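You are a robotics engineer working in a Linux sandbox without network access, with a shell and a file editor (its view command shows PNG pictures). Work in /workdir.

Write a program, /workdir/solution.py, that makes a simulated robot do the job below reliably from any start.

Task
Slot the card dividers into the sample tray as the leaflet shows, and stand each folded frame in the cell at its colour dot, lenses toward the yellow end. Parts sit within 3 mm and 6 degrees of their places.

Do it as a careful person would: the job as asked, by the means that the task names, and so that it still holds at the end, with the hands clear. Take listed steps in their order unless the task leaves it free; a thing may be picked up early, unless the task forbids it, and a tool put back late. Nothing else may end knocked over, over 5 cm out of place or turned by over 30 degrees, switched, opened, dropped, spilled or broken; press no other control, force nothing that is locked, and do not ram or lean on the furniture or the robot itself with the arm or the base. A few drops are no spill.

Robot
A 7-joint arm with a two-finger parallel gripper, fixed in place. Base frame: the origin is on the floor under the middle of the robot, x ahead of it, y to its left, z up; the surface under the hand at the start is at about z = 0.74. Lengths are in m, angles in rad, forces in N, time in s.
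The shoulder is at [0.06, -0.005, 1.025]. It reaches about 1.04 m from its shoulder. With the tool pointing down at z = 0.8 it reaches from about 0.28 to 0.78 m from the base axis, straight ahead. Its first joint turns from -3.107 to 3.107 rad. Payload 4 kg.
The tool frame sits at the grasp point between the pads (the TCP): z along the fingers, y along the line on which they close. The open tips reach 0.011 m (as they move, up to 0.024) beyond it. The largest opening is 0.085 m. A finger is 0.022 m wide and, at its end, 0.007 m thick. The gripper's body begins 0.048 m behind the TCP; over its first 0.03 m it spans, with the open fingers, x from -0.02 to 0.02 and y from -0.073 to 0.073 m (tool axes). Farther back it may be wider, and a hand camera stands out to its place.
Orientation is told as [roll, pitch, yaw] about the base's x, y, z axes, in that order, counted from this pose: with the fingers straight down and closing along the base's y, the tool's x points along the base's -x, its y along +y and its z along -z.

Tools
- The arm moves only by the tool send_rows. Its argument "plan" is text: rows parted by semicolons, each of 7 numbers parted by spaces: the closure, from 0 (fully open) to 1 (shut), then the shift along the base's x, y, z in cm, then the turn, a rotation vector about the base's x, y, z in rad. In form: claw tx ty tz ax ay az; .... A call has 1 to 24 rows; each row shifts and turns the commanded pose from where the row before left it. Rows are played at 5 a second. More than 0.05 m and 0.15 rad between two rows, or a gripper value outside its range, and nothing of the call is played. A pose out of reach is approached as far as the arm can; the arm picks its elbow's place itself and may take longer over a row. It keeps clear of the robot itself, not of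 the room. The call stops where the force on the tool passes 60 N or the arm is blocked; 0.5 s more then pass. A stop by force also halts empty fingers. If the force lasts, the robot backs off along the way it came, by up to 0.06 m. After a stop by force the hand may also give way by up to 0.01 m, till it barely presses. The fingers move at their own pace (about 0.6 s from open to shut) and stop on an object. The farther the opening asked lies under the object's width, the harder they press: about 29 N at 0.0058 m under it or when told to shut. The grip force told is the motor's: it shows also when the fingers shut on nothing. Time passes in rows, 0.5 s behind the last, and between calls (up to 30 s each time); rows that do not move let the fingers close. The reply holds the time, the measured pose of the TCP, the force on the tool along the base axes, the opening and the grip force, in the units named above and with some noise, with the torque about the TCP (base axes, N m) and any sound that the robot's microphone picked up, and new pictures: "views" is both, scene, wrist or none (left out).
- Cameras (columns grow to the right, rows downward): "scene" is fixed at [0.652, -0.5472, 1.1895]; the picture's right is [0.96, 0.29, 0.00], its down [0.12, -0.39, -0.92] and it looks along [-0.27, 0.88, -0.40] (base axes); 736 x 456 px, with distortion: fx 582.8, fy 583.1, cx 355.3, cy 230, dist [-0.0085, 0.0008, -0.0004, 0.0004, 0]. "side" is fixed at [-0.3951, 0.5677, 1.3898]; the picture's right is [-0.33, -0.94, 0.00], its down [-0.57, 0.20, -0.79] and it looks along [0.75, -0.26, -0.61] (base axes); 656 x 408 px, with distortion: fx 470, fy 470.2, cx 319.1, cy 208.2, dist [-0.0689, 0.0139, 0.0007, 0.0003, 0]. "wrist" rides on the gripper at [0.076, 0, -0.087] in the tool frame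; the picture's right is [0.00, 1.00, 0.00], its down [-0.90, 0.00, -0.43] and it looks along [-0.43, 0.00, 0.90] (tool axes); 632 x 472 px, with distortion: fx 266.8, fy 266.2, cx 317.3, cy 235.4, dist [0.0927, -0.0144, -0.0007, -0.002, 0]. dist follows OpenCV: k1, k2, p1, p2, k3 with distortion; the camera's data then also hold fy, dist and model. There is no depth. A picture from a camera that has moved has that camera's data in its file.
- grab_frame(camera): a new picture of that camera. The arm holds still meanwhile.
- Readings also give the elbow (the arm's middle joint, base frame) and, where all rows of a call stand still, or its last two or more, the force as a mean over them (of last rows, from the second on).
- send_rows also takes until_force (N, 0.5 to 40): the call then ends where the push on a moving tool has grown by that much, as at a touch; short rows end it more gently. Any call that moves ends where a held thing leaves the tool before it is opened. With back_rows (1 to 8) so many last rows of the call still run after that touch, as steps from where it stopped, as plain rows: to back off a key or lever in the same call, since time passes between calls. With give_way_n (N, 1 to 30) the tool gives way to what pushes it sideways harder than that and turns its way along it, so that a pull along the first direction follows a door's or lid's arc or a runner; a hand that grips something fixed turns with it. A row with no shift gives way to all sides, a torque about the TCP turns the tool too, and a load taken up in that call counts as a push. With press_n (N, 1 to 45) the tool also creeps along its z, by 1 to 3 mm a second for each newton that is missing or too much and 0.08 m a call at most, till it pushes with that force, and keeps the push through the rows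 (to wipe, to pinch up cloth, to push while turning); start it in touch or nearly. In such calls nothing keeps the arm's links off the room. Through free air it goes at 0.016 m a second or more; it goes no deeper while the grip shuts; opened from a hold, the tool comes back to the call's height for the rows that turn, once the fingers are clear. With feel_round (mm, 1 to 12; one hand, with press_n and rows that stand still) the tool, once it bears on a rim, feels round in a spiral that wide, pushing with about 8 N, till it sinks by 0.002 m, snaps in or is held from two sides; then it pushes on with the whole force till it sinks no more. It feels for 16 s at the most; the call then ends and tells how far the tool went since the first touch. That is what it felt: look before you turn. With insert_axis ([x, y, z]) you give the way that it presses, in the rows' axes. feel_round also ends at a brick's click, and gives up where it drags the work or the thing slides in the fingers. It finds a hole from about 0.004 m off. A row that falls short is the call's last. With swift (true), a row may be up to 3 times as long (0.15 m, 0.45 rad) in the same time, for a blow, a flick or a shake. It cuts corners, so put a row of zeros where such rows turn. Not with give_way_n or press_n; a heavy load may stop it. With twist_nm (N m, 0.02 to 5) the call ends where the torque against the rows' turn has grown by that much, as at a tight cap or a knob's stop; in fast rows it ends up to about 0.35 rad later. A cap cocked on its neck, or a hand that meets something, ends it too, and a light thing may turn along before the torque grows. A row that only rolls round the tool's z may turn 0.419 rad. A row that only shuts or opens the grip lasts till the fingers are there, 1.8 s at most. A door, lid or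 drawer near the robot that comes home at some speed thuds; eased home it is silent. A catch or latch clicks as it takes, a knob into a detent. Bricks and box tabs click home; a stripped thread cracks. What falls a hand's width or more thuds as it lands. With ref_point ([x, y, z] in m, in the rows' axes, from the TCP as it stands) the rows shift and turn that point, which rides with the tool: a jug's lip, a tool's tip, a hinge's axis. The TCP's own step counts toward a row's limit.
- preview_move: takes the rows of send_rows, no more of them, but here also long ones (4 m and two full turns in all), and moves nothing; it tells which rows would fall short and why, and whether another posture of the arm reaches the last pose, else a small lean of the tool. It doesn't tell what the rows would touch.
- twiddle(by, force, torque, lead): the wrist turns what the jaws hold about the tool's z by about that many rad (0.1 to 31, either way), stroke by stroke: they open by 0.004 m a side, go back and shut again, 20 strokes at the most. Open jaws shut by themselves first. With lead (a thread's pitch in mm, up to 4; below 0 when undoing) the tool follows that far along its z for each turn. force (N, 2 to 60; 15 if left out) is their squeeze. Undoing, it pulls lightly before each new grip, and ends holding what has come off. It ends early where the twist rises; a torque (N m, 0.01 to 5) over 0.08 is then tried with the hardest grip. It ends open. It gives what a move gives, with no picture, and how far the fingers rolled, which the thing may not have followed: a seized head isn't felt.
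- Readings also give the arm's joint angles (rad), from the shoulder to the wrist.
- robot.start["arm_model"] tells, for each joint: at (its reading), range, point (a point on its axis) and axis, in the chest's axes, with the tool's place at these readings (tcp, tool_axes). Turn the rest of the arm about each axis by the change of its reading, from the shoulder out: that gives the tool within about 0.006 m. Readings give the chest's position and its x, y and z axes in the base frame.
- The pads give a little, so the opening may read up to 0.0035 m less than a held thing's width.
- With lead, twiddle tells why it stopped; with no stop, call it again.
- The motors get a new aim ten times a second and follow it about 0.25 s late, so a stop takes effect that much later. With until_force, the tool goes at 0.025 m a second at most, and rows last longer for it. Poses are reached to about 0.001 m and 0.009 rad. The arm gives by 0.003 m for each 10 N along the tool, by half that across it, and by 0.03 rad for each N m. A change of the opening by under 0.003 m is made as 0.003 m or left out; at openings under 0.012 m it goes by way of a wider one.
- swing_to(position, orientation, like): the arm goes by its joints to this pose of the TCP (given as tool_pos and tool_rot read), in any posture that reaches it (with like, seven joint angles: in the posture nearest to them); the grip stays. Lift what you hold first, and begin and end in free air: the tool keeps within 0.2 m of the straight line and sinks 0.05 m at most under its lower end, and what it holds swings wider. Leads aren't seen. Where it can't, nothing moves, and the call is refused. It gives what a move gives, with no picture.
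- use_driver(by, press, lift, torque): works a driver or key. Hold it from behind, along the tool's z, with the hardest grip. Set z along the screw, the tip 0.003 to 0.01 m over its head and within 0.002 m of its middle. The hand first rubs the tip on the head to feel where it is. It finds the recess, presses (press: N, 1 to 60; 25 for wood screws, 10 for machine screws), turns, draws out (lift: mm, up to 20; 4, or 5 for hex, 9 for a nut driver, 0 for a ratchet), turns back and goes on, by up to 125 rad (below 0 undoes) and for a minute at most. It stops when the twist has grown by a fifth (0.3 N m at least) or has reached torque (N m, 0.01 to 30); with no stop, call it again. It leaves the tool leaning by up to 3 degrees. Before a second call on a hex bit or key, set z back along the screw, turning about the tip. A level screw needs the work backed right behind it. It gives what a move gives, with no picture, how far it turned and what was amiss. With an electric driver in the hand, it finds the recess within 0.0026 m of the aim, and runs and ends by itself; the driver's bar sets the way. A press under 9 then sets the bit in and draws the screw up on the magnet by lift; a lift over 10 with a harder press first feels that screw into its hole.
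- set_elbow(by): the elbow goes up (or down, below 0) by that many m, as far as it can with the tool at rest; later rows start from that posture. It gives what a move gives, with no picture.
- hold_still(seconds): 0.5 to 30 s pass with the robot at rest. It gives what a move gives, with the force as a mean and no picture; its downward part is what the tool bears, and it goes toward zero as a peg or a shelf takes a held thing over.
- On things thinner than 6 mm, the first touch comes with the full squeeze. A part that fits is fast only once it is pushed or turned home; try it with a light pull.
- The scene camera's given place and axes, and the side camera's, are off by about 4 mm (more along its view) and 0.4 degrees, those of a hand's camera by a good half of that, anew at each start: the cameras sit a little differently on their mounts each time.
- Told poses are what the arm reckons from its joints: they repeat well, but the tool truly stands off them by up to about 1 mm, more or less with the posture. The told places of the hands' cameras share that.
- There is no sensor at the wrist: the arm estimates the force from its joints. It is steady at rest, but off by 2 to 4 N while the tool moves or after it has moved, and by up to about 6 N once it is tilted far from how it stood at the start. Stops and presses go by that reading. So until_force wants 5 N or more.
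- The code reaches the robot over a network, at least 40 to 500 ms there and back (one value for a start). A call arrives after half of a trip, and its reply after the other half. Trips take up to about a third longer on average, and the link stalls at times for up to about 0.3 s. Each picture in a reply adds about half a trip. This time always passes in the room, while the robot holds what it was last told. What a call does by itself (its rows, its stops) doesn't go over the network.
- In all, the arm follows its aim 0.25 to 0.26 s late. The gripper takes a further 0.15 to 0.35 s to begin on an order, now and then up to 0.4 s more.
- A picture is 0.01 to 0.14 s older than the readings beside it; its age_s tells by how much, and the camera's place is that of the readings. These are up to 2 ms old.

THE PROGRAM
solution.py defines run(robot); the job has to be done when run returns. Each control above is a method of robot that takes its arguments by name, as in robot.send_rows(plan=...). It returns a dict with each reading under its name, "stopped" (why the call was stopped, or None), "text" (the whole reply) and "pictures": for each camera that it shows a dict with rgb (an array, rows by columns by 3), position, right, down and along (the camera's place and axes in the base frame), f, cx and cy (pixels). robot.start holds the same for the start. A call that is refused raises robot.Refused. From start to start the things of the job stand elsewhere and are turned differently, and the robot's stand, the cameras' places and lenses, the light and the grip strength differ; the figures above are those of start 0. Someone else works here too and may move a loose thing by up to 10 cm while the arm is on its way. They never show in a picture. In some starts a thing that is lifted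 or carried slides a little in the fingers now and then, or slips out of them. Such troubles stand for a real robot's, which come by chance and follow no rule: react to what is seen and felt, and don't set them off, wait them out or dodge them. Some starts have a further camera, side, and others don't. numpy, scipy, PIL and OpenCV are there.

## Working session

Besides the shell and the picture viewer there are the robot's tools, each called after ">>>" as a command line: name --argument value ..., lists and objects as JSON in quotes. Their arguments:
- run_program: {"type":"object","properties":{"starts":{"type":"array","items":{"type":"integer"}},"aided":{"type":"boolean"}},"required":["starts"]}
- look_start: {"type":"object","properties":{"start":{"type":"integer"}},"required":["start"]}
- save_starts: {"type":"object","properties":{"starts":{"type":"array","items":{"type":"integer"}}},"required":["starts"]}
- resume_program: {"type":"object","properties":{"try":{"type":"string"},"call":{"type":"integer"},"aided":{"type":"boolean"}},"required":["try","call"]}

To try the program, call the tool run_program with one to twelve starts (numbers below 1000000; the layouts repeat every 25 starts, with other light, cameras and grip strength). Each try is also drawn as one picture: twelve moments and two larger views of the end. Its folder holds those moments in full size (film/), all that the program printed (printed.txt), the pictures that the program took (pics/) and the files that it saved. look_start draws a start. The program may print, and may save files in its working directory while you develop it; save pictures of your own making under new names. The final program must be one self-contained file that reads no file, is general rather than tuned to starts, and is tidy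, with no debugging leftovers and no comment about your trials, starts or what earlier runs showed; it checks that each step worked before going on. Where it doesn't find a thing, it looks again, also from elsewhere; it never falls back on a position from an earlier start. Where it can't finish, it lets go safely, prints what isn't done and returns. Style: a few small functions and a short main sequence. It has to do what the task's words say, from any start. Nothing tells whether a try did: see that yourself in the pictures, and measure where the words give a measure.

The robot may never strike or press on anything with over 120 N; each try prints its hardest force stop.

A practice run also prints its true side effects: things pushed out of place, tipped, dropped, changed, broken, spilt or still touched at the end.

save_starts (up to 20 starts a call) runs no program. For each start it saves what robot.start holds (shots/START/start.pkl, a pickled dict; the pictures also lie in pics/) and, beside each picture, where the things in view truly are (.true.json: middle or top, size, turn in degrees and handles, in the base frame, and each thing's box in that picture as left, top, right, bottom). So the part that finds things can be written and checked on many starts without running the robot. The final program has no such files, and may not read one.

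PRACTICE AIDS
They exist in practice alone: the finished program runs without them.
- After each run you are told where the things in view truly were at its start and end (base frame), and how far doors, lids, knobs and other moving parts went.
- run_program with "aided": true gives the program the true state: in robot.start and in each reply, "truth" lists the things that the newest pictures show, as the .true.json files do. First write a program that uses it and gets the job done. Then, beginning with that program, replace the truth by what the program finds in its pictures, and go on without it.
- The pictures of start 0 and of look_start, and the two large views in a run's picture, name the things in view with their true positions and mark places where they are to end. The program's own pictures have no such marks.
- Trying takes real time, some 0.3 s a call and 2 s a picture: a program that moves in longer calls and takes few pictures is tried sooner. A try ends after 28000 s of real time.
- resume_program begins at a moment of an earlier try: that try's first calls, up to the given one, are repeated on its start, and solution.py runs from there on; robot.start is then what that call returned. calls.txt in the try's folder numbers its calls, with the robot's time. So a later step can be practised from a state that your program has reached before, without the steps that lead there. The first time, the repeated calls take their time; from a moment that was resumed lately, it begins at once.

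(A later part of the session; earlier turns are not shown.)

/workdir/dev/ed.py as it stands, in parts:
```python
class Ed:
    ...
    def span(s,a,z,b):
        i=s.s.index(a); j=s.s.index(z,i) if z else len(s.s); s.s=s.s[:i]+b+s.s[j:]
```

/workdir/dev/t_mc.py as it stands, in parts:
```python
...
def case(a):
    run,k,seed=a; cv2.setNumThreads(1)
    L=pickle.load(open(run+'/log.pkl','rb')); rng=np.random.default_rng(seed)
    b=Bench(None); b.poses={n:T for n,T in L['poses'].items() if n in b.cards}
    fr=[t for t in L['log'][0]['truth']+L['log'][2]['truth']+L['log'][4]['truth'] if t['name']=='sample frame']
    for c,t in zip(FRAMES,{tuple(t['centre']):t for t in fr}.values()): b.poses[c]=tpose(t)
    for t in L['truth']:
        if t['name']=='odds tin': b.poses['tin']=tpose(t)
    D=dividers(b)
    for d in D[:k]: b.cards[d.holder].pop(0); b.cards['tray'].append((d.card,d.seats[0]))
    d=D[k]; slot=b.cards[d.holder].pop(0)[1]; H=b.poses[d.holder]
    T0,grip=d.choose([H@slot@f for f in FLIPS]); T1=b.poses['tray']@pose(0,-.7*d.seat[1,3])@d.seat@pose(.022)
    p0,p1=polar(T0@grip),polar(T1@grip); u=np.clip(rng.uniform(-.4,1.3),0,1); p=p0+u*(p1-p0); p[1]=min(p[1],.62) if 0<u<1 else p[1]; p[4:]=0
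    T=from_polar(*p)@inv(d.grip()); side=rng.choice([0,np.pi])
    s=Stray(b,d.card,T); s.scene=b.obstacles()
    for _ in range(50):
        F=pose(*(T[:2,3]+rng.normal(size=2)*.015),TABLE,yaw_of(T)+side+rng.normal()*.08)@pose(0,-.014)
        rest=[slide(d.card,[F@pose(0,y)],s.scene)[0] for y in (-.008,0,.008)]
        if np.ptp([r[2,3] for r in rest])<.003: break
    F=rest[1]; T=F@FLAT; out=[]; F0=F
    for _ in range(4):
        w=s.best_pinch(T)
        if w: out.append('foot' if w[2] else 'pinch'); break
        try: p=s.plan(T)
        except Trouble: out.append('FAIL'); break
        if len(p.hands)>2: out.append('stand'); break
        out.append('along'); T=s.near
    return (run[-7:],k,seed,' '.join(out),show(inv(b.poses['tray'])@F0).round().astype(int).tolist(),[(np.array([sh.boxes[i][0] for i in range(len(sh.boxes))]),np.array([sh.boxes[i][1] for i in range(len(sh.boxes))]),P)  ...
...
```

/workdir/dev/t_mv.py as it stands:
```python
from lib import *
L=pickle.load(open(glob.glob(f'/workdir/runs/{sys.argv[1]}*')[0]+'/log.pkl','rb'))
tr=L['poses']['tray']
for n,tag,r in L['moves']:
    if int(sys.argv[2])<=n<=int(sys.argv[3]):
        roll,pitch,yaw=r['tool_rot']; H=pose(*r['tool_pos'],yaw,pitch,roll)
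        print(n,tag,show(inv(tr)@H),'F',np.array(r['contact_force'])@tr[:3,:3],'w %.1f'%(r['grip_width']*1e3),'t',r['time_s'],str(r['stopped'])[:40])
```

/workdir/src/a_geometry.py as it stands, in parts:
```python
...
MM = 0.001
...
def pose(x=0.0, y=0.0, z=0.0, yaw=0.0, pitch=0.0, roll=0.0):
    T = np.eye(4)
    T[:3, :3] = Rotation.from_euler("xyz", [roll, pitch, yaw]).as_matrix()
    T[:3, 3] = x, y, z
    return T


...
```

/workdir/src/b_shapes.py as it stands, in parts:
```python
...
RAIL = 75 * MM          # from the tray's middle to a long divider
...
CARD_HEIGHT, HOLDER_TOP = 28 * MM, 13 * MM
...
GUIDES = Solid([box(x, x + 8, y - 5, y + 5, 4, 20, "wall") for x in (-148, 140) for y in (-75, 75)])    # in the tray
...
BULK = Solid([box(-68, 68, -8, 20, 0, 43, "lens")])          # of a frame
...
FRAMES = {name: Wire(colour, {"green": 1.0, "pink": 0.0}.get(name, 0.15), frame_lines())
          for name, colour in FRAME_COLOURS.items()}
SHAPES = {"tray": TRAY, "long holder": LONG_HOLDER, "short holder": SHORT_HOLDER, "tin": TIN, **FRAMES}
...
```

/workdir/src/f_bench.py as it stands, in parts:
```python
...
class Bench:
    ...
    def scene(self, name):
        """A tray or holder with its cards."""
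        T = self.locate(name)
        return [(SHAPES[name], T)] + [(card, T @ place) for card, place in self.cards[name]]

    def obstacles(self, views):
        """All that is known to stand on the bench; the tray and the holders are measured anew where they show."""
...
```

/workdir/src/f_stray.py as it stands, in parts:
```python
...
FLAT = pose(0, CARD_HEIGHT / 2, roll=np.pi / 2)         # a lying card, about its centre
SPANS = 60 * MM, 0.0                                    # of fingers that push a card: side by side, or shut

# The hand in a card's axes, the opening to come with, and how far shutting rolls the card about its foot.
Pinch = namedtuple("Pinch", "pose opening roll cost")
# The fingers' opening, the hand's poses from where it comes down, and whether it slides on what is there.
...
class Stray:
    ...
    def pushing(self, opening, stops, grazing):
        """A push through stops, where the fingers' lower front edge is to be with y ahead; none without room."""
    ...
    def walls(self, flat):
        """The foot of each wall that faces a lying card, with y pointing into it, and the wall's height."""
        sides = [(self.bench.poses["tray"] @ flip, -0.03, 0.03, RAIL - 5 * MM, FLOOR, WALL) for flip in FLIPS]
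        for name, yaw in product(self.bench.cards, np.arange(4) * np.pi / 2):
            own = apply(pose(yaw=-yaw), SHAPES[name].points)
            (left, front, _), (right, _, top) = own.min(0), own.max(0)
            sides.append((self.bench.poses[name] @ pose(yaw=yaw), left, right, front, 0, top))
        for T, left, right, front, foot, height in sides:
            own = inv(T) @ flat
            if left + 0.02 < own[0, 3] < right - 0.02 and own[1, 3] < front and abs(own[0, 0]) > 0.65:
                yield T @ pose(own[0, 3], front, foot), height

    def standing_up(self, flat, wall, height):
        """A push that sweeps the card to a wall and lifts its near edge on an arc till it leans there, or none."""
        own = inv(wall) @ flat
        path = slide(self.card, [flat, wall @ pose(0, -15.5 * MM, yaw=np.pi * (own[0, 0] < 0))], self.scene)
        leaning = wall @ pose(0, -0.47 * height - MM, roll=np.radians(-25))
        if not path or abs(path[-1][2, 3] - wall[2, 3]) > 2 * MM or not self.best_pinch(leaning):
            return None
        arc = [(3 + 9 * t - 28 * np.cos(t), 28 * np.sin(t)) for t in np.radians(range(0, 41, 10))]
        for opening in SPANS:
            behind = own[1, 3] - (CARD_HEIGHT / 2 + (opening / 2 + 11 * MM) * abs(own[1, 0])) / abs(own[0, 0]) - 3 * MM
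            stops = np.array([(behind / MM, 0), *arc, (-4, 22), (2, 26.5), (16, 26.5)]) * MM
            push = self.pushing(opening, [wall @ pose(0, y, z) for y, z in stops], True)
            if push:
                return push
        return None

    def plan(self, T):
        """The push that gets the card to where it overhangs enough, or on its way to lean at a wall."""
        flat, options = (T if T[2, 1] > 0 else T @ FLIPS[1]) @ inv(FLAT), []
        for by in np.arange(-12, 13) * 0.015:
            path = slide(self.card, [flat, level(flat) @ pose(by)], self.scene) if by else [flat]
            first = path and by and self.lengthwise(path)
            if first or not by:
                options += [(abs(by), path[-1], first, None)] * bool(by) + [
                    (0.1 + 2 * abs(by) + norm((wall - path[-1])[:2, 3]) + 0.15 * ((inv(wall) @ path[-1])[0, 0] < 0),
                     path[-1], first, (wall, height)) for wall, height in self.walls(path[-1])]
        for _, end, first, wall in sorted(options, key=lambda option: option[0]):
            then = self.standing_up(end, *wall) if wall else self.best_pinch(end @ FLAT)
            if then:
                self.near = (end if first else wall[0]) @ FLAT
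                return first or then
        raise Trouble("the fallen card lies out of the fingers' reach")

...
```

>>> resume_program --try "025_start1" --call 141 --aided true

```text
start 1: the program ran to its end; ended at 407 s after 89 calls; force stops 0; side effects: none; picture: runs/029_start1/film.png
truly, at the start (base frame, m): sample tray middle [0.499, 0.384, 0.75], turned -58.0 degrees; long card divider middle [0.298, 0.269, 0.758], turned -39.0 degrees; long card divider middle [0.322, 0.299, 0.758], turned -39.0 degrees; short card divider middle [0.215, 0.669, 0.758], turned 79.0 degrees; short card divider middle [0.25, 0.662, 0.758], turned 79.0 degrees; short card divider middle [0.285, 0.655, 0.758], turned 79.0 degrees; short card divider middle [0.32, 0.648, 0.758], turned 79.0 degrees; short card divider middle [0.356, 0.64, 0.758], turned 79.0 degrees; sample frame middle [0.713, 0.211, 0.761], turned -137.0 degrees; sample frame middle [0.533, 0.103, 0.761], turned 53.0 degrees; sample frame middle [0.823, 0.147, 0.761], turned 117.0 degrees; sample frame middle [0.767, 0.07, 0.761], turned -29.0 degrees; sample frame middle [0.687, 0.271, 0.761], turned 34.0 degrees; sample frame middle [0.619, 0.075, 0.761], turned -130.0 degrees; long divider holder middle [0.31, 0.284, 0.746], turned -39.0 degrees; left temple middle [0.519, 0.109, 0.766], turned to 8.0 degrees (shut 8.0, open 90.0)
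truly, at the end (base frame, m): sample tray middle [0.517, 0.357, 0.75], turned -56.0 degrees; long card divider middle [0.586, 0.399, 0.758], turned -56.0 degrees; long card divider middle [0.463, 0.315, 0.758], turned 124.0 degrees; short card divider middle [0.215, 0.669, 0.758], turned 79.0 degrees; short card divider middle [0.25, 0.662, 0.758], turned 79.0 degrees; short card divider middle [0.285, 0.655, 0.758], turned 79.0 degrees; short card divider middle [0.321, 0.647, 0.758], turned 79.0 degrees; short card divider middle [0.381, 0.471, 0.754], turned 34.0 degrees; sample frame middle [0.713, 0.211, 0.761], turned -137.0 degrees; sample frame middle [0.533, 0.103, 0.761], turned 53.0 degrees; sample frame middle [0.823, 0.147, 0.761], turned 117.0 degrees; sample frame middle [0.767, 0.07, 0.761], turned -29.0 degrees; sample frame middle [0.69, 0.266, 0.761], turned 41.0 degrees; sample frame middle [0.619, 0.075, 0.761], turned -130.0 degrees; long divider holder middle [0.31, 0.284, 0.746], turned -39.0 degrees; short divider holder middle [0.285, 0.655, 0.746], turned -11.0 degrees
truly, parts that move: left temple turns from 8 (shut) to 90 (open) degrees: 8 at the start, 8 to 8 on the way, 8 at the end
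11 1 A60 -> [ 1. -6. 13.] 153 shove 4.0
28 4 A40 -> [-1. -2. 14.] 180 shove 11.2
45 7 B40 -> [-1. -6. 13.] 155 shove 4.3
64 10 A60 -> [10. 41. 30.] 83 shove 7.4
81 13 A40 -> [ 3. -8. 12.] 145 shove 9.2
89 15 stuck [  2.83 -16.79  14.  ] 180
TILTED short card divider [0.381, 0.471, 0.754] 34.0 180 [0.74, 0.768]
again [] dots False pics 16 calls 89 time 406.6
```

```bash
cd /workdir/dev; cat > /tmp/e1.py <<'E'
from ed import Ed
with Ed('src/f_stray.py') as r:
    r.span('SPANS = 60','\n# The hand in a card','''SPAN = 40 * MM      # of the fingers as they stand a card up at a wall
# Their way (mm): from the wall, over the floor, and how far one finger is ahead of the other and above it.
# That one lifts the card's near edge a little; then the other takes over below it, and the card rides up.
HANDOVER = np.array([(-27, 0, 4, 0), (-23.5, 3, 4, 6), (-22, 3, -2, 6), (-15, 13, -2, 6), (-4, 23, -2, 6),
                     (3, 29, -2, 6), (13, 29, -2, 6)]) * MM
''')
    r.span('        arc = [(3','    def plan','''        behind = own[1, 3] - (CARD_HEIGHT / 2 + (SPAN / 2 + 11 * MM) * abs(own[1, 0])) / abs(own[0, 0]) - 5 * MM
        return self.pushing(SPAN, [wall @ pose(0, y, z, ahead / (SPAN + 7 * MM), -above / (SPAN + 7 * MM))
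                                   for y, z, ahead, above in [(behind, *HANDOVER[0, 1:]), *HANDOVER]], True)

''')
    r('''A push that sweeps the card to a wall and lifts its near edge on an arc till it leans there, or none.''','''A push that sweeps the card to a wall and lifts its near edge till it leans there, or none.''')
    r('left + 0.02 < own[0, 3] < right - 0.02','left + 0.03 < own[0, 3] < right - 0.03')
    r('-0.03, 0.03, RAIL','-0.04, 0.04, RAIL')
with Ed('dev/t_mc.py') as r:
    r('s.scene=b.obstacles()','b.locate=lambda n:b.poses[n]; s.scene=[(GUIDES,b.poses["tray"])]+[p for n in b.cards for p in b.scene(n)]+[(BULK if n in FRAMES else SHAPES[n],T) for n,T in b.poses.items() if n not in b.cards]')
E
PYTHONPATH=. python3 /tmp/e1.py; time python3 t_mc.py 1 | head -4; cd ..; python3 dev/build.py src/z_main.py dev/aid.py dev/x_cdrop.py
```

```text
Counter({'pinch': 28, 'foot': 19, 'along pinch': 4, 'along foot': 2, 'stand': 2, 'along stand': 1})
Counter({'pinch': 67, 'foot': 31, 'along pinch': 18, 'along foot': 17, 'FAIL': 5, 'along stand': 2})
('start13', 3, 3010, 'FAIL', [-340, 54, 33, 0, 0, 83])
('start14', 3, 4010, 'FAIL', [-269, -131, 33, 0, 0, 106])
real	1m10.636s
user	2m3.206s
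sys	0m2.992s
```

>>> run_program --starts '[1,2,3,4]' --aided true

```text
start 1: the program ran to its end; ended at 468 s after 183 calls; force stops 0; side effects: none; picture: runs/030_start1/film.png
truly, at the start (base frame, m): sample tray middle [0.499, 0.384, 0.75], turned -58.0 degrees; long card divider middle [0.298, 0.269, 0.758], turned -39.0 degrees; long card divider middle [0.322, 0.299, 0.758], turned -39.0 degrees; short card divider middle [0.215, 0.669, 0.758], turned 79.0 degrees; short card divider middle [0.25, 0.662, 0.758], turned 79.0 degrees; short card divider middle [0.285, 0.655, 0.758], turned 79.0 degrees; short card divider middle [0.32, 0.648, 0.758], turned 79.0 degrees; short card divider middle [0.356, 0.64, 0.758], turned 79.0 degrees; sample frame middle [0.713, 0.211, 0.761], turned -137.0 degrees; sample frame middle [0.533, 0.103, 0.761], turned 53.0 degrees; sample frame middle [0.823, 0.147, 0.761], turned 117.0 degrees; sample frame middle [0.767, 0.07, 0.761], turned -29.0 degrees; sample frame middle [0.687, 0.271, 0.761], turned 34.0 degrees; sample frame middle [0.619, 0.075, 0.761], turned -130.0 degrees; long divider holder middle [0.31, 0.284, 0.746], turned -39.0 degrees; left temple middle [0.519, 0.109, 0.766], turned to 8.0 degrees (shut 8.0, open 90.0)
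truly, at the end (base frame, m): sample tray middle [0.499, 0.384, 0.75], turned -58.0 degrees; long card divider middle [0.298, 0.269, 0.758], turned -39.0 degrees; long card divider middle [0.306, 0.296, 0.754], turned -40.0 degrees; short card divider middle [0.215, 0.669, 0.758], turned 79.0 degrees; short card divider middle [0.25, 0.662, 0.758], turned 79.0 degrees; short card divider middle [0.285, 0.655, 0.758], turned 79.0 degrees; short card divider middle [0.32, 0.648, 0.758], turned 79.0 degrees; short card divider middle [0.356, 0.64, 0.758], turned 79.0 degrees; sample frame middle [0.713, 0.211, 0.761], turned -137.0 degrees; sample frame middle [0.533, 0.103, 0.761], turned 53.0 degrees; sample frame middle [0.823, 0.147, 0.761], turned 117.0 degrees; sample frame middle [0.767, 0.07, 0.761], turned -29.0 degrees; sample frame middle [0.687, 0.271, 0.761], turned 34.0 degrees; sample frame middle [0.619, 0.075, 0.761], turned -130.0 degrees; left temple middle [0.676, 0.281, 0.766], turned to 8.0 degrees (shut 8.0, open 90.0); right temple middle [0.687, 0.277, 0.766], turned to 0.0 degrees (shut 0.0, open 90.0)
truly, parts that move: left temple turns from 8 (shut) to 90 (open) degrees: 8 at the start, 8 to 8 on the way, 8 at the end; right temple turns from 0 (shut) to 90 (open) degrees: 0 at the start, 0 to 0 on the way, 0 at the end; right temple turns from 0 (shut) to 90 (open) degrees: 0 at the start, 0 to 0 on the way, 0 at the end; right temple turns from 0 (shut) to 90 (open) degrees: 0 at the start, 0 to 0 on the way, 0 at the end
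38 14 TROUBLE insert DROP long divider 1
47 18 FOUND 0.83 731 [ -20 -214   15  -90    0 -161]  [ 0.18  1.01 -0.19] yaw 0.5 tilt 90/90
47 18 SHIFT ('ALONG', 0, True, [132, -163, 37], [99, -174, 37])
60 21 FOUND 0.84 739 [ -20 -214   15   91    0   19]  [-0.39 -0.97  0.1 ] yaw 0.5 tilt 91/90
60 21 SHIFT ('ALONG', 0, True, [132, -163, 37], [99, -174, 37])
73 24 FOUND 0.97 858 [ -21 -214   15   90    0   19]  [-0.51 -1.33  0.11] yaw -0.4 tilt 90/90
73 24 SHIFT ('ALONG', 0, True, [131, -163, 37], [97, -174, 37])
87 27 FOUND 0.99 677 [ -23 -212    7  124    0   19]  [-0.69  7.47 -1.81] yaw -0.4 tilt 124/90
87 27 SHIFT ('ALONG', 0, True, [128, -161, 37], [95, -172, 37])
100 30 FOUND 0.97 855 [ -23 -215   15   90    0   19]  [-0.41 -0.97 -0.46] yaw -0.4 tilt 90/90
100 30 SHIFT ('ALONG', 0, True, [128, -164, 37], [95, -175, 37])
110 30 TROUBLE recover the fallen card could not be picked up
119 34 FOUND 0.93 814 [ -24 -215   15   91    0   19]  [-0.34 -0.72  0.1 ] yaw -0.4 tilt 91/90
119 34 SHIFT ('ALONG', 0, True, [128, -164, 37], [94, -175, 37])
132 37 FOUND 0.97 849 [ -25 -215   15   91    0   19]  [-0.35 -0.83 -0.62] yaw -0.4 tilt 91/90
132 37 SHIFT ('ALONG', 0, True, [127, -164, 37], [94, -175, 37])
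145 40 FOUND 0.98 851 [ -28 -216   15   91    0   19]  [-0.89 -1.02 -0.06] yaw -0.4 tilt 91/90
145 40 SHIFT ('ALONG', 0, True, [124, -165, 37], [91, -176, 37])
158 43 FOUND 0.95 825 [ -28 -216   15   91    0   18]  [-0.61 -0.56 -0.16] yaw -0.3 tilt 91/90
158 43 SHIFT ('ALONG', 0, True, [124, -166, 37], [91, -177, 37])
172 46 FOUND 0.97 843 [ -29 -216   15   91    0   18]  [-0.58 -0.54 -0.66] yaw -0.3 tilt 91/90
172 46 SHIFT ('ALONG', 0, True, [123, -166, 37], [90, -177, 37])
180 46 TROUBLE recover the fallen card could not be picked up
183 47 UNDONE long divider 1 the fallen card could not be picked up
TILTED long card divider [0.306, 0.296, 0.754] -40.0 90 [0.753, 0.755]
again ['long divider 1', 'long divider 1'] dots True pics 48 calls 183 time 467.4

start 2: the program ran to its end; ended at 687 s after 369 calls; force stops 0; side effects: none; picture: runs/030_start2/film.png
truly, at the start (base frame, m): sample tray middle [0.563, 0.392, 0.75], turned -43.0 degrees; long card divider middle [0.399, 0.269, 0.758], turned -50.0 degrees; long card divider middle [0.428, 0.293, 0.758], turned -50.0 degrees; short card divider middle [0.288, 0.642, 0.758], turned 41.0 degrees; short card divider middle [0.312, 0.615, 0.758], turned 41.0 degrees; short card divider middle [0.336, 0.588, 0.758], turned 41.0 degrees; short card divider middle [0.36, 0.561, 0.758], turned 41.0 degrees; short card divider middle [0.383, 0.534, 0.758], turned 41.0 degrees; sample frame middle [0.792, 0.233, 0.761], turned -151.0 degrees; sample frame middle [0.622, 0.151, 0.761], turned -135.0 degrees; sample frame middle [0.876, 0.084, 0.761], turned 61.0 degrees; sample frame middle [0.73, 0.019, 0.761], turned 171.0 degrees; sample frame middle [0.747, 0.289, 0.761], turned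 62.0 degrees; sample frame middle [0.66, 0.089, 0.761], turned -129.0 degrees; right temple middle [0.623, 0.145, 0.766], turned to 0.0 degrees (shut 0.0, open 90.0); left temple middle [0.635, 0.143, 0.766], turned to 8.0 degrees (shut 8.0, open 90.0)
truly, at the end (base frame, m): sample tray middle [0.563, 0.391, 0.75], turned -43.0 degrees; long card divider middle [0.621, 0.448, 0.758], turned -43.0 degrees; long card divider middle [0.52, 0.339, 0.758], turned -43.0 degrees; short card divider middle [0.289, 0.641, 0.758], turned 42.0 degrees; short card divider middle [0.485, 0.457, 0.774], turned 45.0 degrees; short card divider middle [0.571, 0.393, 0.758], turned 47.0 degrees; short card divider middle [0.534, 0.427, 0.758], turned 47.0 degrees; short card divider middle [0.498, 0.46, 0.758], turned 47.0 degrees; sample frame middle [0.792, 0.233, 0.761], turned -151.0 degrees; sample frame middle [0.622, 0.151, 0.761], turned -135.0 degrees; sample frame middle [0.876, 0.084, 0.761], turned 61.0 degrees; sample frame middle [0.73, 0.019, 0.761], turned 171.0 degrees; sample frame middle [0.747, 0.289, 0.761], turned 62.0 degrees; sample frame middle [0.66, 0.089, 0.761], turned -129.0 degrees; left temple middle [0.733, 0.293, 0.766], turned to 8.0 degrees (shut 8.0, open 90.0); right temple middle [0.745, 0.295, 0.766], turned to 0.0 degrees (shut 0.0, open 90.0)
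truly, parts that move: right temple turns from 0 (shut) to 90 (open) degrees: 0 at the start, 0 to 0 on the way, 0 at the end; left temple turns from 8 (shut) to 90 (open) degrees: 8 at the start, 8 to 8 on the way, 8 at the end
 tilt 4/0
47 18 TAKE x 0 roll 0 open 13 cost -1.20[ 0.67  0.43  0.78 -1.53  0.01 -0.06]
75 23 HOME long divider 1 True
84 25 TROUBLE insert DROP long divider 2
93 29 FOUND 0.97 384 [ -35 -171   19   -3    0  173]  [ 1.11  0.85 -1.34] yaw -0.0 tilt 3/0
93 29 TAKE x 0 roll 0 open 13 cost -1.20[ 0.67  0.47  0.79 -1.54 -0.   -0.05]
126 34 HOME long divider 2 True
135 36 TROUBLE insert DROP short divider 1
144 40 FOUND 0.99 364 [-229  -34   27    1    0  -95]  [-0.09 -0.75 -0.48] yaw -0.3 tilt 1/0
144 40 TAKE x 0 roll 0 open 13 cost -1.20[ 1.02  0.61  0.79 -0.29 -0.01  0.01]
172 45 HOME short divider 1 True
182 47 TROUBLE insert DROP short divider 2
191 51 FOUND 1.00 175 [-161  -19    6   -8    0  -90]  [-18.86  59.28  20.91] yaw -0.5 tilt 8/0
191 51 TROUBLE recover the fallen card lies out of the fingers' reach
201 55 FOUND 0.97 485 [-51 -21  29   0  -7 -90]  [ 0.85 -0.61 -1.65] yaw 0.1 tilt 7/6
201 55 TAKE x 0 roll 0 open 13 cost -1.20[ 0.73  0.62  0.79  0.1  -0.11 -0.  ]
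233 60 HOME short divider 2 True
243 62 TROUBLE insert DROP short divider 3
252 66 FOUND 0.91 244 [-65 -14  22 -89 -11 -90]  [ 0.19  0.15 -0.1 ] yaw 0.3 tilt 89/90
252 66 TAKE x 87 roll -35 open 40 cost 1.31[ 0.77  0.54  0.8   0.26 -0.05  0.95]
261 67 TURN_OVER 
271 70 FOUND 0.75 426 [  8   0  34 -91   0 -84]  [ 0.87  0.66 -0.17] yaw -0.0 tilt 91/90
271 70 TAKE x 0 roll -45 open 48 cost 0.37[0.65 0.64 0.79 0.27 0.   0.78]
280 71 TURN_OVER 
290 74 FOUND 0.78 446 [  8  -1  34 -89   0 -90]  [0.01 0.87 0.01] yaw 0.0 tilt 89/90
290 74 TAKE x 0 roll -50 open 51 cost 0.55[0.65 0.64 0.79 0.17 0.   0.71]
299 75 TURN_OVER 
309 78 FOUND 0.92 632 [ 13   0  32   0   0 -90]  [ 0.05 -0.26 -0.07] yaw -0.6 tilt 0/0
309 78 TAKE x 0 roll 0 open 13 cost -1.20[0.64 0.65 0.8  0.19 0.   0.  ]
336 83 HOME short divider 3 True
346 85 TROUBLE insert DROP short divider 4
355 89 FOUND 0.98 317 [-49   0  19 178   0 -90]  [-0.03  0.57  0.55] yaw -0.5 tilt 178/1
355 89 TROUBLE recover the fallen card lies out of the fingers' reach
365 93 FOUND 0.99 397 [-99   0  18 179   0 -90]  [0.41 0.21 0.25] yaw -0.4 tilt 179/1
365 93 TROUBLE recover the fallen card lies out of the fingers' reach
369 94 UNDONE short divider 4 the fallen card lies out of the fingers' reach
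TILTED short card divider [0.485, 0.457, 0.774] 45.0 14 [0.744, 0.804]
again ['long divider 1', 'long divider 2', 'short divider 1', 'short divider 2', 'short divider 2', 'short divider 3', 'short divider 4', 'short divider 4'] dots True pics 95 calls 369 time 686.3

start 3: the program ran to its end; ended at 1187 s after 472 calls; force stops 0; side effects: none; picture: runs/030_start3/film.png
truly, at the start (base frame, m): sample tray middle [0.49, 0.379, 0.75], turned -59.0 degrees; long card divider middle [0.338, 0.23, 0.758], turned -43.0 degrees; long card divider middle [0.364, 0.257, 0.758], turned -43.0 degrees; short card divider middle [0.23, 0.65, 0.758], turned 13.0 degrees; short card divider middle [0.239, 0.615, 0.758], turned 13.0 degrees; short card divider middle [0.247, 0.58, 0.758], turned 13.0 degrees; short card divider middle [0.255, 0.545, 0.758], turned 13.0 degrees; short card divider middle [0.264, 0.51, 0.758], turned 13.0 degrees; sample frame middle [0.756, 0.172, 0.761], turned 41.0 degrees; sample frame middle [0.557, 0.075, 0.761], turned 50.0 degrees; sample frame middle [0.806, 0.067, 0.761], turned -29.0 degrees; sample frame middle [0.693, 0.003, 0.761], turned -151.0 degrees; sample frame middle [0.712, 0.294, 0.761], turned 35.0 degrees; sample frame middle [0.626, 0.029, 0.761], turned -144.0 degrees; right temple middle [0.626, 0.023, 0.766], turned to 0.0 degrees (shut 0.0, open 90.0); left temple middle [0.637, 0.019, 0.766], turned to 8.0 degrees (shut 8.0, open 90.0)
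truly, at the end (base frame, m): sample tray middle [0.49, 0.378, 0.75], turned -59.0 degrees; long card divider middle [0.562, 0.416, 0.758], turned -59.0 degrees; long card divider middle [0.434, 0.34, 0.758], turned -59.0 degrees; short card divider middle [0.447, 0.463, 0.758], turned 31.0 degrees; short card divider middle [0.473, 0.42, 0.758], turned 31.0 degrees; short card divider middle [0.498, 0.378, 0.758], turned 31.0 degrees; short card divider middle [0.386, 0.517, 0.741], turned 30.0 degrees; short card divider middle [0.264, 0.508, 0.758], turned 13.0 degrees; sample frame middle [0.756, 0.172, 0.761], turned 41.0 degrees; sample frame middle [0.557, 0.075, 0.761], turned 50.0 degrees; sample frame middle [0.806, 0.067, 0.761], turned -29.0 degrees; sample frame middle [0.693, 0.003, 0.761], turned -151.0 degrees; sample frame middle [0.712, 0.294, 0.761], turned 35.0 degrees; sample frame middle [0.626, 0.029, 0.761], turned -144.0 degrees; left temple middle [0.701, 0.304, 0.766], turned to 8.0 degrees (shut 8.0, open 90.0); right temple middle [0.712, 0.3, 0.766], turned to 0.0 degrees (shut 0.0, open 90.0)
truly, parts that move: right temple turns from 0 (shut) to 90 (open) degrees: 0 at the start, 0 to 0 on the way, 0 at the end; left temple turns from 8 (shut) to 90 (open) degrees: 8 at the start, 8 to 8 on the way, 8 at the end
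212 [-225 -123   19 -177   -1 -108]  [ 5.94  5.39 -7.42] yaw 0.2 tilt 177/21
269 67 TROUBLE recover the fallen card lies out of the fingers' reach
279 71 FOUND 0.94 439 [-233 -127   27  -21    0 -108]  [ 0.05  0.83 -0.5 ] yaw 0.1 tilt 21/21
279 71 TAKE x 0 roll 0 open 13 cost -0.40[ 1.17  0.54  0.8  -0.94 -0.   -0.37]
309 76 HOME short divider 3 True
319 78 TROUBLE insert DROP short divider 4
328 82 FOUND 0.98 359 [-178  -89    2  -91    0  -91]  [ 0.15  0.77 -0.02] yaw 0.5 tilt 91/90
328 82 SHIFT ('ALONG', 0, True, [-180, -185, 24], [-177, -61, 24])
345 85 FOUND 0.98 530 [-178  -88    1   90    0   89]  [-0.02 -0.34  0.26] yaw 0.5 tilt 90/90
345 85 SHIFT ('ALONG', 0, True, [-180, -185, 24], [-177, -60, 24])
359 88 FOUND 0.98 530 [-178  -86    1   90    0   89]  [ 0.4  -0.22  0.47] yaw 0.5 tilt 90/90
359 88 SHIFT ('ALONG', 0, True, [-180, -183, 24], [-177, -58, 24])
373 91 FOUND 0.98 526 [-178  -83    1   90    0   89]  [-0.48 -0.34  0.55] yaw 0.5 tilt 90/90
373 91 SHIFT ('ALONG', 0, True, [-180, -180, 24], [-177, -70, 24])
388 94 FOUND 0.98 509 [-177  -39    1   89    0   89]  [-0.57 -0.4   0.46] yaw 0.2 tilt 89/90
388 94 SHIFT ('ALONG', 0, True, [-179, -136, 24], [-178, -71, 24])
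396 94 TROUBLE recover the fallen card could not be picked up
405 98 FOUND 0.98 515 [-177  -33    2   89    0   89]  [ 0.32 -0.68  0.04] yaw -0.0 tilt 89/90
405 98 SHIFT ('ALONG', 0, True, [-178, -130, 24], [-178, -65, 24])
418 101 FOUND 0.98 527 [-177  -33    2   89    0   89]  [-0.21 -0.61  0.25] yaw -0.1 tilt 89/90
418 101 SHIFT ('ALONG', 0, True, [-178, -130, 24], [-178, -65, 24])
431 104 FOUND 0.99 534 [-177  -29    2   89    0   89]  [ 0.25 -0.77  0.21] yaw -0.2 tilt 89/90
431 104 SHIFT ('ALONG', 0, True, [-178, -126, 24], [-178, -61, 24])
447 107 FOUND 0.98 535 [-177  -28    2   89    0   90]  [ 0.   -0.62  0.78] yaw -0.3 tilt 89/90
447 107 SHIFT ('ALONG', 0, True, [-178, -125, 24], [-178, -60, 24])
461 110 FOUND 0.99 530 [-177  -25    2   90    0   89]  [-0.41 -0.72 -0.27] yaw -0.2 tilt 90/90
461 110 SHIFT ('ALONG', 0, True, [-178, -122, 24], [-178, -72, 24])
469 110 TROUBLE recover the fallen card could not be picked up
472 111 UNDONE short divider 4 the fallen card could not be picked up
TILTED short card divider [0.386, 0.517, 0.741] 30.0 90 [0.74, 0.742]
again ['long divider 1', 'long divider 2', 'long divider 2', 'short divider 1', 'short divider 2', 'short divider 3', 'short divider 3', 'short divider 4', 'short divider 4'] dots True pics 112 calls 472 time 1186.5

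start 4: the program ran to its end; ended at 571 s after 242 calls; force stops 0; side effects: none; picture: runs/030_start4/film.png
truly, at the start (base frame, m): sample tray middle [0.415, 0.36, 0.75], turned -46.0 degrees; long card divider middle [0.273, 0.181, 0.758], turned -41.0 degrees; long card divider middle [0.298, 0.21, 0.758], turned -41.0 degrees; short card divider middle [0.172, 0.628, 0.758], turned 66.0 degrees; short card divider middle [0.205, 0.613, 0.758], turned 66.0 degrees; short card divider middle [0.238, 0.599, 0.758], turned 66.0 degrees; short card divider middle [0.271, 0.584, 0.758], turned 66.0 degrees; short card divider middle [0.303, 0.569, 0.758], turned 66.0 degrees; sample frame middle [0.655, 0.162, 0.761], turned -140.0 degrees; sample frame middle [0.483, 0.083, 0.761], turned -120.0 degrees; sample frame middle [0.773, 0.132, 0.761], turned -170.0 degrees; sample frame middle [0.723, -0.032, 0.761], turned -123.0 degrees; sample frame middle [0.613, 0.214, 0.761], turned -137.0 degrees; sample frame middle [0.552, -0.031, 0.761], turned -151.0 degrees; long divider holder middle [0.286, 0.196, 0.746], turned -41.0 degrees; right temple middle [0.614, 0.207, 0.766], turned to 0.0 degrees (shut 0.0, open 90.0)
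truly, at the end (base frame, m): sample tray middle [0.415, 0.36, 0.75], turned -46.0 degrees; long card divider middle [0.476, 0.413, 0.758], turned -46.0 degrees; long card divider middle [0.281, 0.242, 0.741], turned -40.0 degrees; short card divider middle [0.172, 0.628, 0.758], turned 66.0 degrees; short card divider middle [0.205, 0.613, 0.758], turned 66.0 degrees; short card divider middle [0.238, 0.599, 0.758], turned 66.0 degrees; short card divider middle [0.271, 0.584, 0.758], turned 66.0 degrees; short card divider middle [0.303, 0.569, 0.758], turned 66.0 degrees; sample frame middle [0.655, 0.162, 0.761], turned -140.0 degrees; sample frame middle [0.483, 0.083, 0.761], turned -120.0 degrees; sample frame middle [0.773, 0.132, 0.761], turned -170.0 degrees; sample frame middle [0.723, -0.032, 0.761], turned -123.0 degrees; sample frame middle [0.613, 0.214, 0.761], turned -137.0 degrees; sample frame middle [0.552, -0.031, 0.761], turned -151.0 degrees; long divider holder middle [0.278, 0.185, 0.746], turned -40.0 degrees; right temple middle [0.485, 0.077, 0.766], turned to 0.0 degrees (shut 0.0, open 90.0)
truly, parts that move: right temple turns from 0 (shut) to 90 (open) degrees: 0 at the start, 0 to 0 on the way, 0 at the end; left temple turns from 8 (shut) to 90 (open) degrees: 8 at the start, 8 to 8 on the way, 8 at the end
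39 14 TROUBLE insert DROP long divider 1
48 18 FOUND 0.94 422 [  27 -233   20    1   -1 -175]  [ 0.74 -0.62 -1.79] yaw 0.5 tilt 1/0
48 18 TAKE x 0 roll 0 open 13 cost -1.20[ 0.71  0.28  0.79 -1.43 -0.01  0.01]
77 23 HOME long divider 1 True
87 25 TROUBLE insert DROP long divider 2
96 29 FOUND 0.97 919 [ -12 -168    3   91    0 -177]  [-0.23 -1.58  0.13] yaw 0.3 tilt 91/90
96 29 SHIFT ('STAND', 40, True, [-15, -138, 23], [-14, -150, 23])
108 32 FOUND 0.95 636 [ -11 -185    2   89    0 -174]  [ 0.31 -0.9   0.1 ] yaw -0.1 tilt 89/90
108 32 SHIFT ('ALONG', 0, False, [-170, -203, 33], [-150, -201, 33])
125 35 FOUND 0.95 514 [ -11 -185    2   86    0 -174]  [ 0.57 -0.57 -0.19] yaw -0.0 tilt 86/90
125 35 SHIFT ('ALONG', 0, False, [-170, -203, 33], [-150, -200, 33])
139 38 FOUND 0.95 514 [ -10 -185    1   89    0 -174]  [ 0.53 -0.19 -0.09] yaw -0.1 tilt 89/90
139 38 SHIFT ('ALONG', 0, False, [-170, -203, 33], [-150, -201, 33])
153 41 FOUND 0.94 511 [ -11 -185    1   86    0 -174]  [ 0.34 -0.45 -0.17] yaw -0.0 tilt 86/90
153 41 SHIFT ('ALONG', 0, False, [-170, -203, 33], [-150, -201, 33])
161 41 TROUBLE recover the fallen card could not be picked up
170 45 FOUND 0.95 513 [ -11 -185    1   87    0 -174]  [ 0.43 -0.29 -0.15] yaw -0.1 tilt 87/90
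170 45 SHIFT ('ALONG', 0, False, [-170, -203, 33], [-150, -201, 33])
185 48 FOUND 0.95 513 [ -11 -185    2   89    0 -174]  [ 0.3  -0.92 -0.26] yaw -0.1 tilt 89/90
185 48 SHIFT ('ALONG', 0, False, [-170, -203, 33], [-150, -201, 33])
201 51 FOUND 0.94 512 [ -11 -185    2   89    0 -174]  [ 0.53 -0.58 -0.07] yaw -0.1 tilt 89/90
201 51 SHIFT ('ALONG', 0, False, [-170, -203, 33], [-150, -201, 33])
215 54 FOUND 0.95 512 [ -11 -185    2   90    0 -174]  [ 0.3  -0.58 -0.08] yaw -0.1 tilt 90/90
215 54 SHIFT ('ALONG', 0, False, [-170, -203, 33], [-150, -201, 33])
230 57 FOUND 0.94 511 [ -10 -185    1   89    0 -174]  [ 0.69 -0.27 -0.09] yaw -0.0 tilt 89/90
230 57 SHIFT ('ALONG', 0, False, [-169, -203, 33], [-149, -201, 33])
239 57 TROUBLE recover the fallen card could not be picked up
242 58 UNDONE long divider 2 the fallen card could not be picked up
TILTED long card divider [0.281, 0.242, 0.741] -40.0 90 [0.74, 0.742]
again ['long divider 1', 'long divider 2', 'long divider 2'] dots True pics 59 calls 242 time 570.7
```

```bash
cd /workdir; awk '$1>=328 && $1<=345' runs/030_start3/log.txt | cut -c1-190; cd dev; python3 t_mv.py 030_start3 333 339;  python3 t_mv.py 030_start3 378 382; awk '$1>=96 && $1<=125' ../runs/030_start4/log.txt | cut -c1-190; python3 t_mv.py 030_start4 98 104; head -c 2500 ../runs/030_start3/printed.txt
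```

```text
328 82 recover/find tray 0.97 0.93 1155 d [ 0.73 -0.47 -0.06 -0.02 -0.1   0.05] true -0.2 -0.0 0.1 yaw 0.1 tilt 0
328 82 recover/find lhold 1.00 1.00 362 d [ 0.77  0.72  0.33  0.06  0.02 -0.01] true -0.7 -0.4 -0.3 yaw -0.1 tilt 0
328 82 recover/find shold 0.99 0.99 212 d [ 0.29  0.16 -0.19 -0.01  0.03 -0.15] true -1.2 -0.6 0.2 yaw 0.2 tilt 0
328 82 recover/find scard 0.98 1.00 359 d [ 44.47 -90.86   0.98 -90.87  -0.32   6.67] true [ 0.15  0.77 -0.02] yaw 0.5 tilt 91/90
328 82 PRINT FOUND 0.98 359 [-178  -89    2  -91    0  -91]  [ 0.15  0.77 -0.02] yaw 0.5 tilt 91/90
328 82 PRINT SHIFT ('ALONG', 0, True, [-180, -185, 24], [-177, -61, 24])
336 82 recover/shift/feel z 23.9 F [-0.7, -0.7, 0.3] w 0.0 stopped in row 10: the force on the tool changed by as much as was asked; the commanded pose now lies on the r 
337 82 recover/shift z 26.5 F [-3.5, -2.5, 4.2] w 0.0 None 
338 82 recover/shift z 26.5 F [-2.5, -1.5, 5.2] w 0.0 None 
345 85 recover/find tray 0.95 0.93 876 d [-0.03 -0.46  0.3   0.01 -0.13 -0.04] true -0.1 0.4 -0.3 yaw 0.2 tilt 0
345 85 recover/find lhold 0.99 1.00 307 d [ 0.34  0.27  0.22  0.03 -0.    0.09] 
345 85 recover/find shold 0.98 1.00 325 d [-0.62  0.04 -0.19  0.05  0.07  0.11] true -0.5 -0.7 0.2 yaw 0.1 tilt 0
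345 85 recover/find scard 0.98 0.98 530 d [-120.12   14.3     0.33   89.98    0.15   -0.02] true [-0.02 -0.34  0.26] yaw 0.5 tilt 90/90
345 85 PRINT FOUND 0.98 530 [-178  -88    1   90    0   89]  [-0.02 -0.34  0.26] yaw 0.5 tilt 90/90
345 85 PRINT SHIFT ('ALONG', 0, True, [-180, -185, 24], [-177, -60, 24])
333 recover/shift/trim [-179.11 -185.53   59.6     0.34    0.11   -1.53] F [ 0.33 -0.43 -1.4 ] w 0.0 t 735.8 None
334 recover/shift/trim [-178.7  -185.43   58.1    -0.52   -0.     -1.02] F [ 0.58  0.   -1.4 ] w 0.0 t 736.9 None
335 recover/shift/trim [-179.73 -185.39   59.9     0.23    0.11   -1.48] F [ 1.49 -0.42 -0.9 ] w 0.0 t 738.1 None
336 recover/shift/feel [-178.51 -185.89   23.9     0.11    0.11   -1.42] F [ 0.24 -0.96  0.3 ] w 0.0 t 741.4 stopped in row 10: the force on the tool
337 recover/shift [-177.79  -96.79   26.5    -0.11    0.11   -1.36] F [ 0.36 -4.29  4.2 ] w 0.0 t 747.0 None
338 recover/shift [-176.88  -61.48   26.5    -0.11    0.11   -1.36] F [ 0.01 -2.92  5.2 ] w 0.0 t 749.7 None
339 recover/shift/lift [-175.42  -61.18   53.4     0.      0.11   -1.36] F [ 0.91  0.16 -1.8 ] w 0.0 t 751.0 None
378 recover/shift/trim [-179.18 -180.95   59.2     0.11    0.     -1.42] F [-0.29  0.29 -1.1 ] w 0.0 t 888.9 None
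379 recover/shift/feel [-179.26 -180.9    24.      0.11    0.     -1.42] F [ 0.53 -0.08 -0.3 ] w 0.0 t 892.0 stopped in row 10: the force on the tool
380 recover/shift [-177.15  -92.4    26.4    -0.17    0.11   -0.79] F [-0.69 -3.31  6.1 ] w 0.0 t 897.7 None
381 recover/shift [-176.31  -72.64   26.5    -0.11    0.     -0.9 ] F [-0.92 -3.88  6.7 ] w 0.0 t 899.6 None
382 recover/shift/lift [-176.26  -71.97   52.4     0.      0.     -0.79] F [ 0.16 -0.33 -1.2 ] w 0.0 t 901.6 None
96 29 recover/find tray 0.96 0.94 924 d [ 0.08 -0.03 -0.14  0.02  0.07  0.01] true 0.2 0.2 0.1 yaw 0.3 tilt 0
96 29 recover/find lhold 0.99 1.00 496 d [ 0.38 -0.28  0.77  0.04 -0.06  0.07] true 0.1 0.3 -0.8 yaw 0.6 tilt 0
96 29 recover/find shold 1.00 1.00 72 d [ 0.41 -0.15  0.13 -0.01  0.04  0.04] 
96 29 recover/find lcard 0.97 1.00 919 d [-17.21  62.84   1.83  91.02  -0.19   2.85] true [-0.23 -1.58  0.13] yaw 0.3 tilt 91/90
96 29 PRINT FOUND 0.97 919 [ -12 -168    3   91    0 -177]  [-0.23 -1.58  0.13] yaw 0.3 tilt 91/90
96 29 PRINT SHIFT ('STAND', 40, True, [-15, -138, 23], [-14, -150, 23])
100 29 recover/shift/feel z 22.5 F [-0.3, -0.6, 0.0] w 40.5 stopped in row 10: the force on the tool changed by as much as was asked; the commanded pose now lies on the r 
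101 29 recover/shift z 51.3 F [1.3, 0.8, -0.5] w 40.5 None 
108 32 recover/find tray 0.82 0.84 620 d [ 0.04 -0.15 -0.12  0.03  0.04 -0.04] true 0.2 0.3 0.1 yaw 0.3 tilt 0
108 32 recover/find lhold 0.18 0.52 94 d [-0.58  4.89  0.21  0.    0.02 -1.83] true -1.0 7.5 -0.2 yaw 3.4 tilt 0
108 32 recover/find shold 0.00 1.00 0 d [ 0. -0.  0.  0.  0. -0.] 
108 32 recover/find lcard 0.95 1.00 636 d [ 0.06 11.91  0.71 89.23 -0.13  1.68] true [ 0.31 -0.9   0.1 ] yaw -0.1 tilt 89/90
108 32 PRINT FOUND 0.95 636 [ -11 -185    2   89    0 -174]  [ 0.31 -0.9   0.1 ] yaw -0.1 tilt 89/90
108 32 PRINT SHIFT ('ALONG', 0, False, [-170, -203, 33], [-150, -201, 33])
117 32 recover/shift/feel z 33.1 F [-0.1, 0.6, -1.0] w 0.0 None 
118 32 recover/shift z 32.0 F [0.2, 0.8, -0.3] w 0.0 None 
125 35 recover/find tray 0.82 0.83 645 d [ 0.07  0.1  -0.33 -0.06  0.03 -0.  ] true 0.1 0.2 0.3 yaw 0.3 tilt 0
125 35 recover/find lhold 0.17 0.61 80 d [-1.14  5.41  0.28  0.   -0.01 -1.63] true -0.4 7.0 -0.3 yaw 3.2 tilt 0
125 35 recover/find shold 0.00 1.00 0 d [ 0. -0.  0.  0.  0. -0.] 
125 35 recover/find lcard 0.95 0.98 514 d [14.75 13.71 -0.28 86.47 -0.29 -0.05] true [ 0.57 -0.57 -0.19] yaw -0.0 tilt 86/90
125 35 PRINT FOUND 0.95 514 [ -11 -185    2   86    0 -174]  [ 0.57 -0.57 -0.19] yaw -0.0 tilt 86/90
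125 35 PRINT SHIFT ('ALONG', 0, False, [-170, -203, 33], [-150, -200, 33])
98 recover/shift/travel [ -15.51 -137.52   57.2     0.11   -0.11  -80.42] F [ 0.19  0.92 -1.8 ] w 40.5 t 232.2 None
99 recover/shift/trim [ -15.59 -137.31   57.6     0.11    0.    -80.42] F [ 0.19  1.07 -1.8 ] w 40.5 t 233.1 None
100 recover/shift/feel [ -15.66 -137.09   22.5     0.11    0.    -80.42] F [ 0.23 -0.63  0.  ] w 40.5 t 236.0 stopped in row 10: the force on the tool
101 recover/shift [  -6.69 -188.46   51.3    -7.51    0.11  -87.93] F [ 0.32  1.49 -0.5 ] w 40.5 t 241.2 None
102 recover/shift/lift [  -6.6  -189.23   81.3    -7.51    0.23  -87.82] F [-0.29  0.28 -1.6 ] w 40.5 t 242.1 None
103 recover/find/travel [  -8.06 -187.14  169.3     0.     -0.17  176.26] F [ 0.2   0.64 -1.  ] w 40.5 t 246.4 None
39 14 TROUBLE insert DROP long divider 1
48 18 FOUND 0.91 637 [  38 -210   27   -1    0 -167]  [-0.75  0.14 -0.09] yaw 0.5 tilt 1/0
48 18 TAKE x 0 roll 0 open 13 cost -1.20[ 0.71  0.37  0.79 -1.52  0.01 -0.02]
77 23 HOME long divider 1 True
87 25 TROUBLE insert DROP long divider 2
96 29 FOUND 0.96 561 [  26 -174   27    0    0 -167]  [-0.23  0.71  0.07] yaw 0.4 tilt 0/0
96 29 TAKE x 0 roll 0 open 13 cost -1.20[ 0.72  0.4   0.79 -1.53 -0.    0.  ]
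105 30 TROUBLE recover/lift it slipped out of the fingers
114 34 FOUND 0.77 643 [  28 -177   27    9    0 -167]  [ 0.5  -1.95 -0.13] yaw 0.5 tilt 9/0
114 34 TAKE x 0 roll 0 open 13 cost -1.20[ 0.72  0.4   0.79 -1.53 -0.    0.16]
144 39 HOME long divider 2 True
154 41 TROUBLE insert DROP short divider 1
163 45 FOUND 0.83 333 [-187  -60   15    1    0  -98]  [ 0.13  0.61 -0.93] yaw 0.0 tilt 1/1
163 45 TAKE x 0 roll 0 open 13 cost -1.20[ 1.05  0.59  0.78 -0.65  0.    0.01]
195 50 HOME short divider 1 True
205 52 TROUBLE insert DROP short divider 2
214 56 FOUND 0.80 446 [-73 -35  25 -89 -13 -92]  [0.09 0.62 0.12] yaw 0.6 tilt 89/89
214 56 TAKE x 0 roll 40 open 44 cost 0.20[ 0.83  0.56  0.78 -0.34 -0.23 -0.86]
248 61 HOME short divider 2 True
260 63 TROUBLE insert DROP short divider 3
269 67 FOUND 0.69 212 [-225 -123   19 -177   -1 -108]  [ 5.94  5.39 -7.42] yaw 0.2 tilt 177/21
269 67 TROUBLE recover the fallen card lies out of the fingers' reach
279 71 FOUND 0.94 439 [-233 -127   27  -21    0 -108]  [ 0.05  0.83 -0.5 ] yaw 0.1 tilt 21/21
279 71 TAKE x 0 roll 0 open 13 cost -0.40[ 1.17  0.54  0.8  -0.94 -0.   -0.37]
309 76 HOME short divider 3 True
319 78 TROUBLE insert DROP short divider 4
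328 82 FOUND 0.98 359 [-178  -89    2  -91    0  -91]  [ 0.15  0.77 -0.02] yaw 0.5 tilt 91/90
328 82 SHIFT ('ALONG', 0, True, [-180, -185, 24], [-177, -61, 24])
345 85 FOUND 0.98 530 [-178  -88    1   90    0   89]  [-0.02 -0.34  0.26] yaw 0.5 tilt 90/90
345 85 SHIFT ('ALONG', 0, True, [-180, -185, 24], [-177, -60, 24])
359 88 FOUND 0.98 530 [-178  -86    1   90    0   89]  [ 0.4  -0.22  0.47] yaw 0.5 tilt 90/90
359 88 SHIFT ('ALONG', 0, True, [-180, -183, 24], [-177, -58, 24])
373 91 FOUND 0.98 526 [-178  -83    1   90    0   89]  [-0.48 -0.34  0.55] yaw 0.5 tilt 90/90
373 91 SHIFT ('ALONG', 0, True, [-180, -180, 24], [-177, -70, 24])
388 94 FOUND 0.98 509 [-177  -39    1   89    0   89]  [-0.57 -0.4   0.46] yaw 0.2 tilt 89/90
388 94 SHIFT ('ALONG', 0, True, [-179, -136, 24], [-178, -71, 24])
396 94 TROUBLE recover the fallen card 
```

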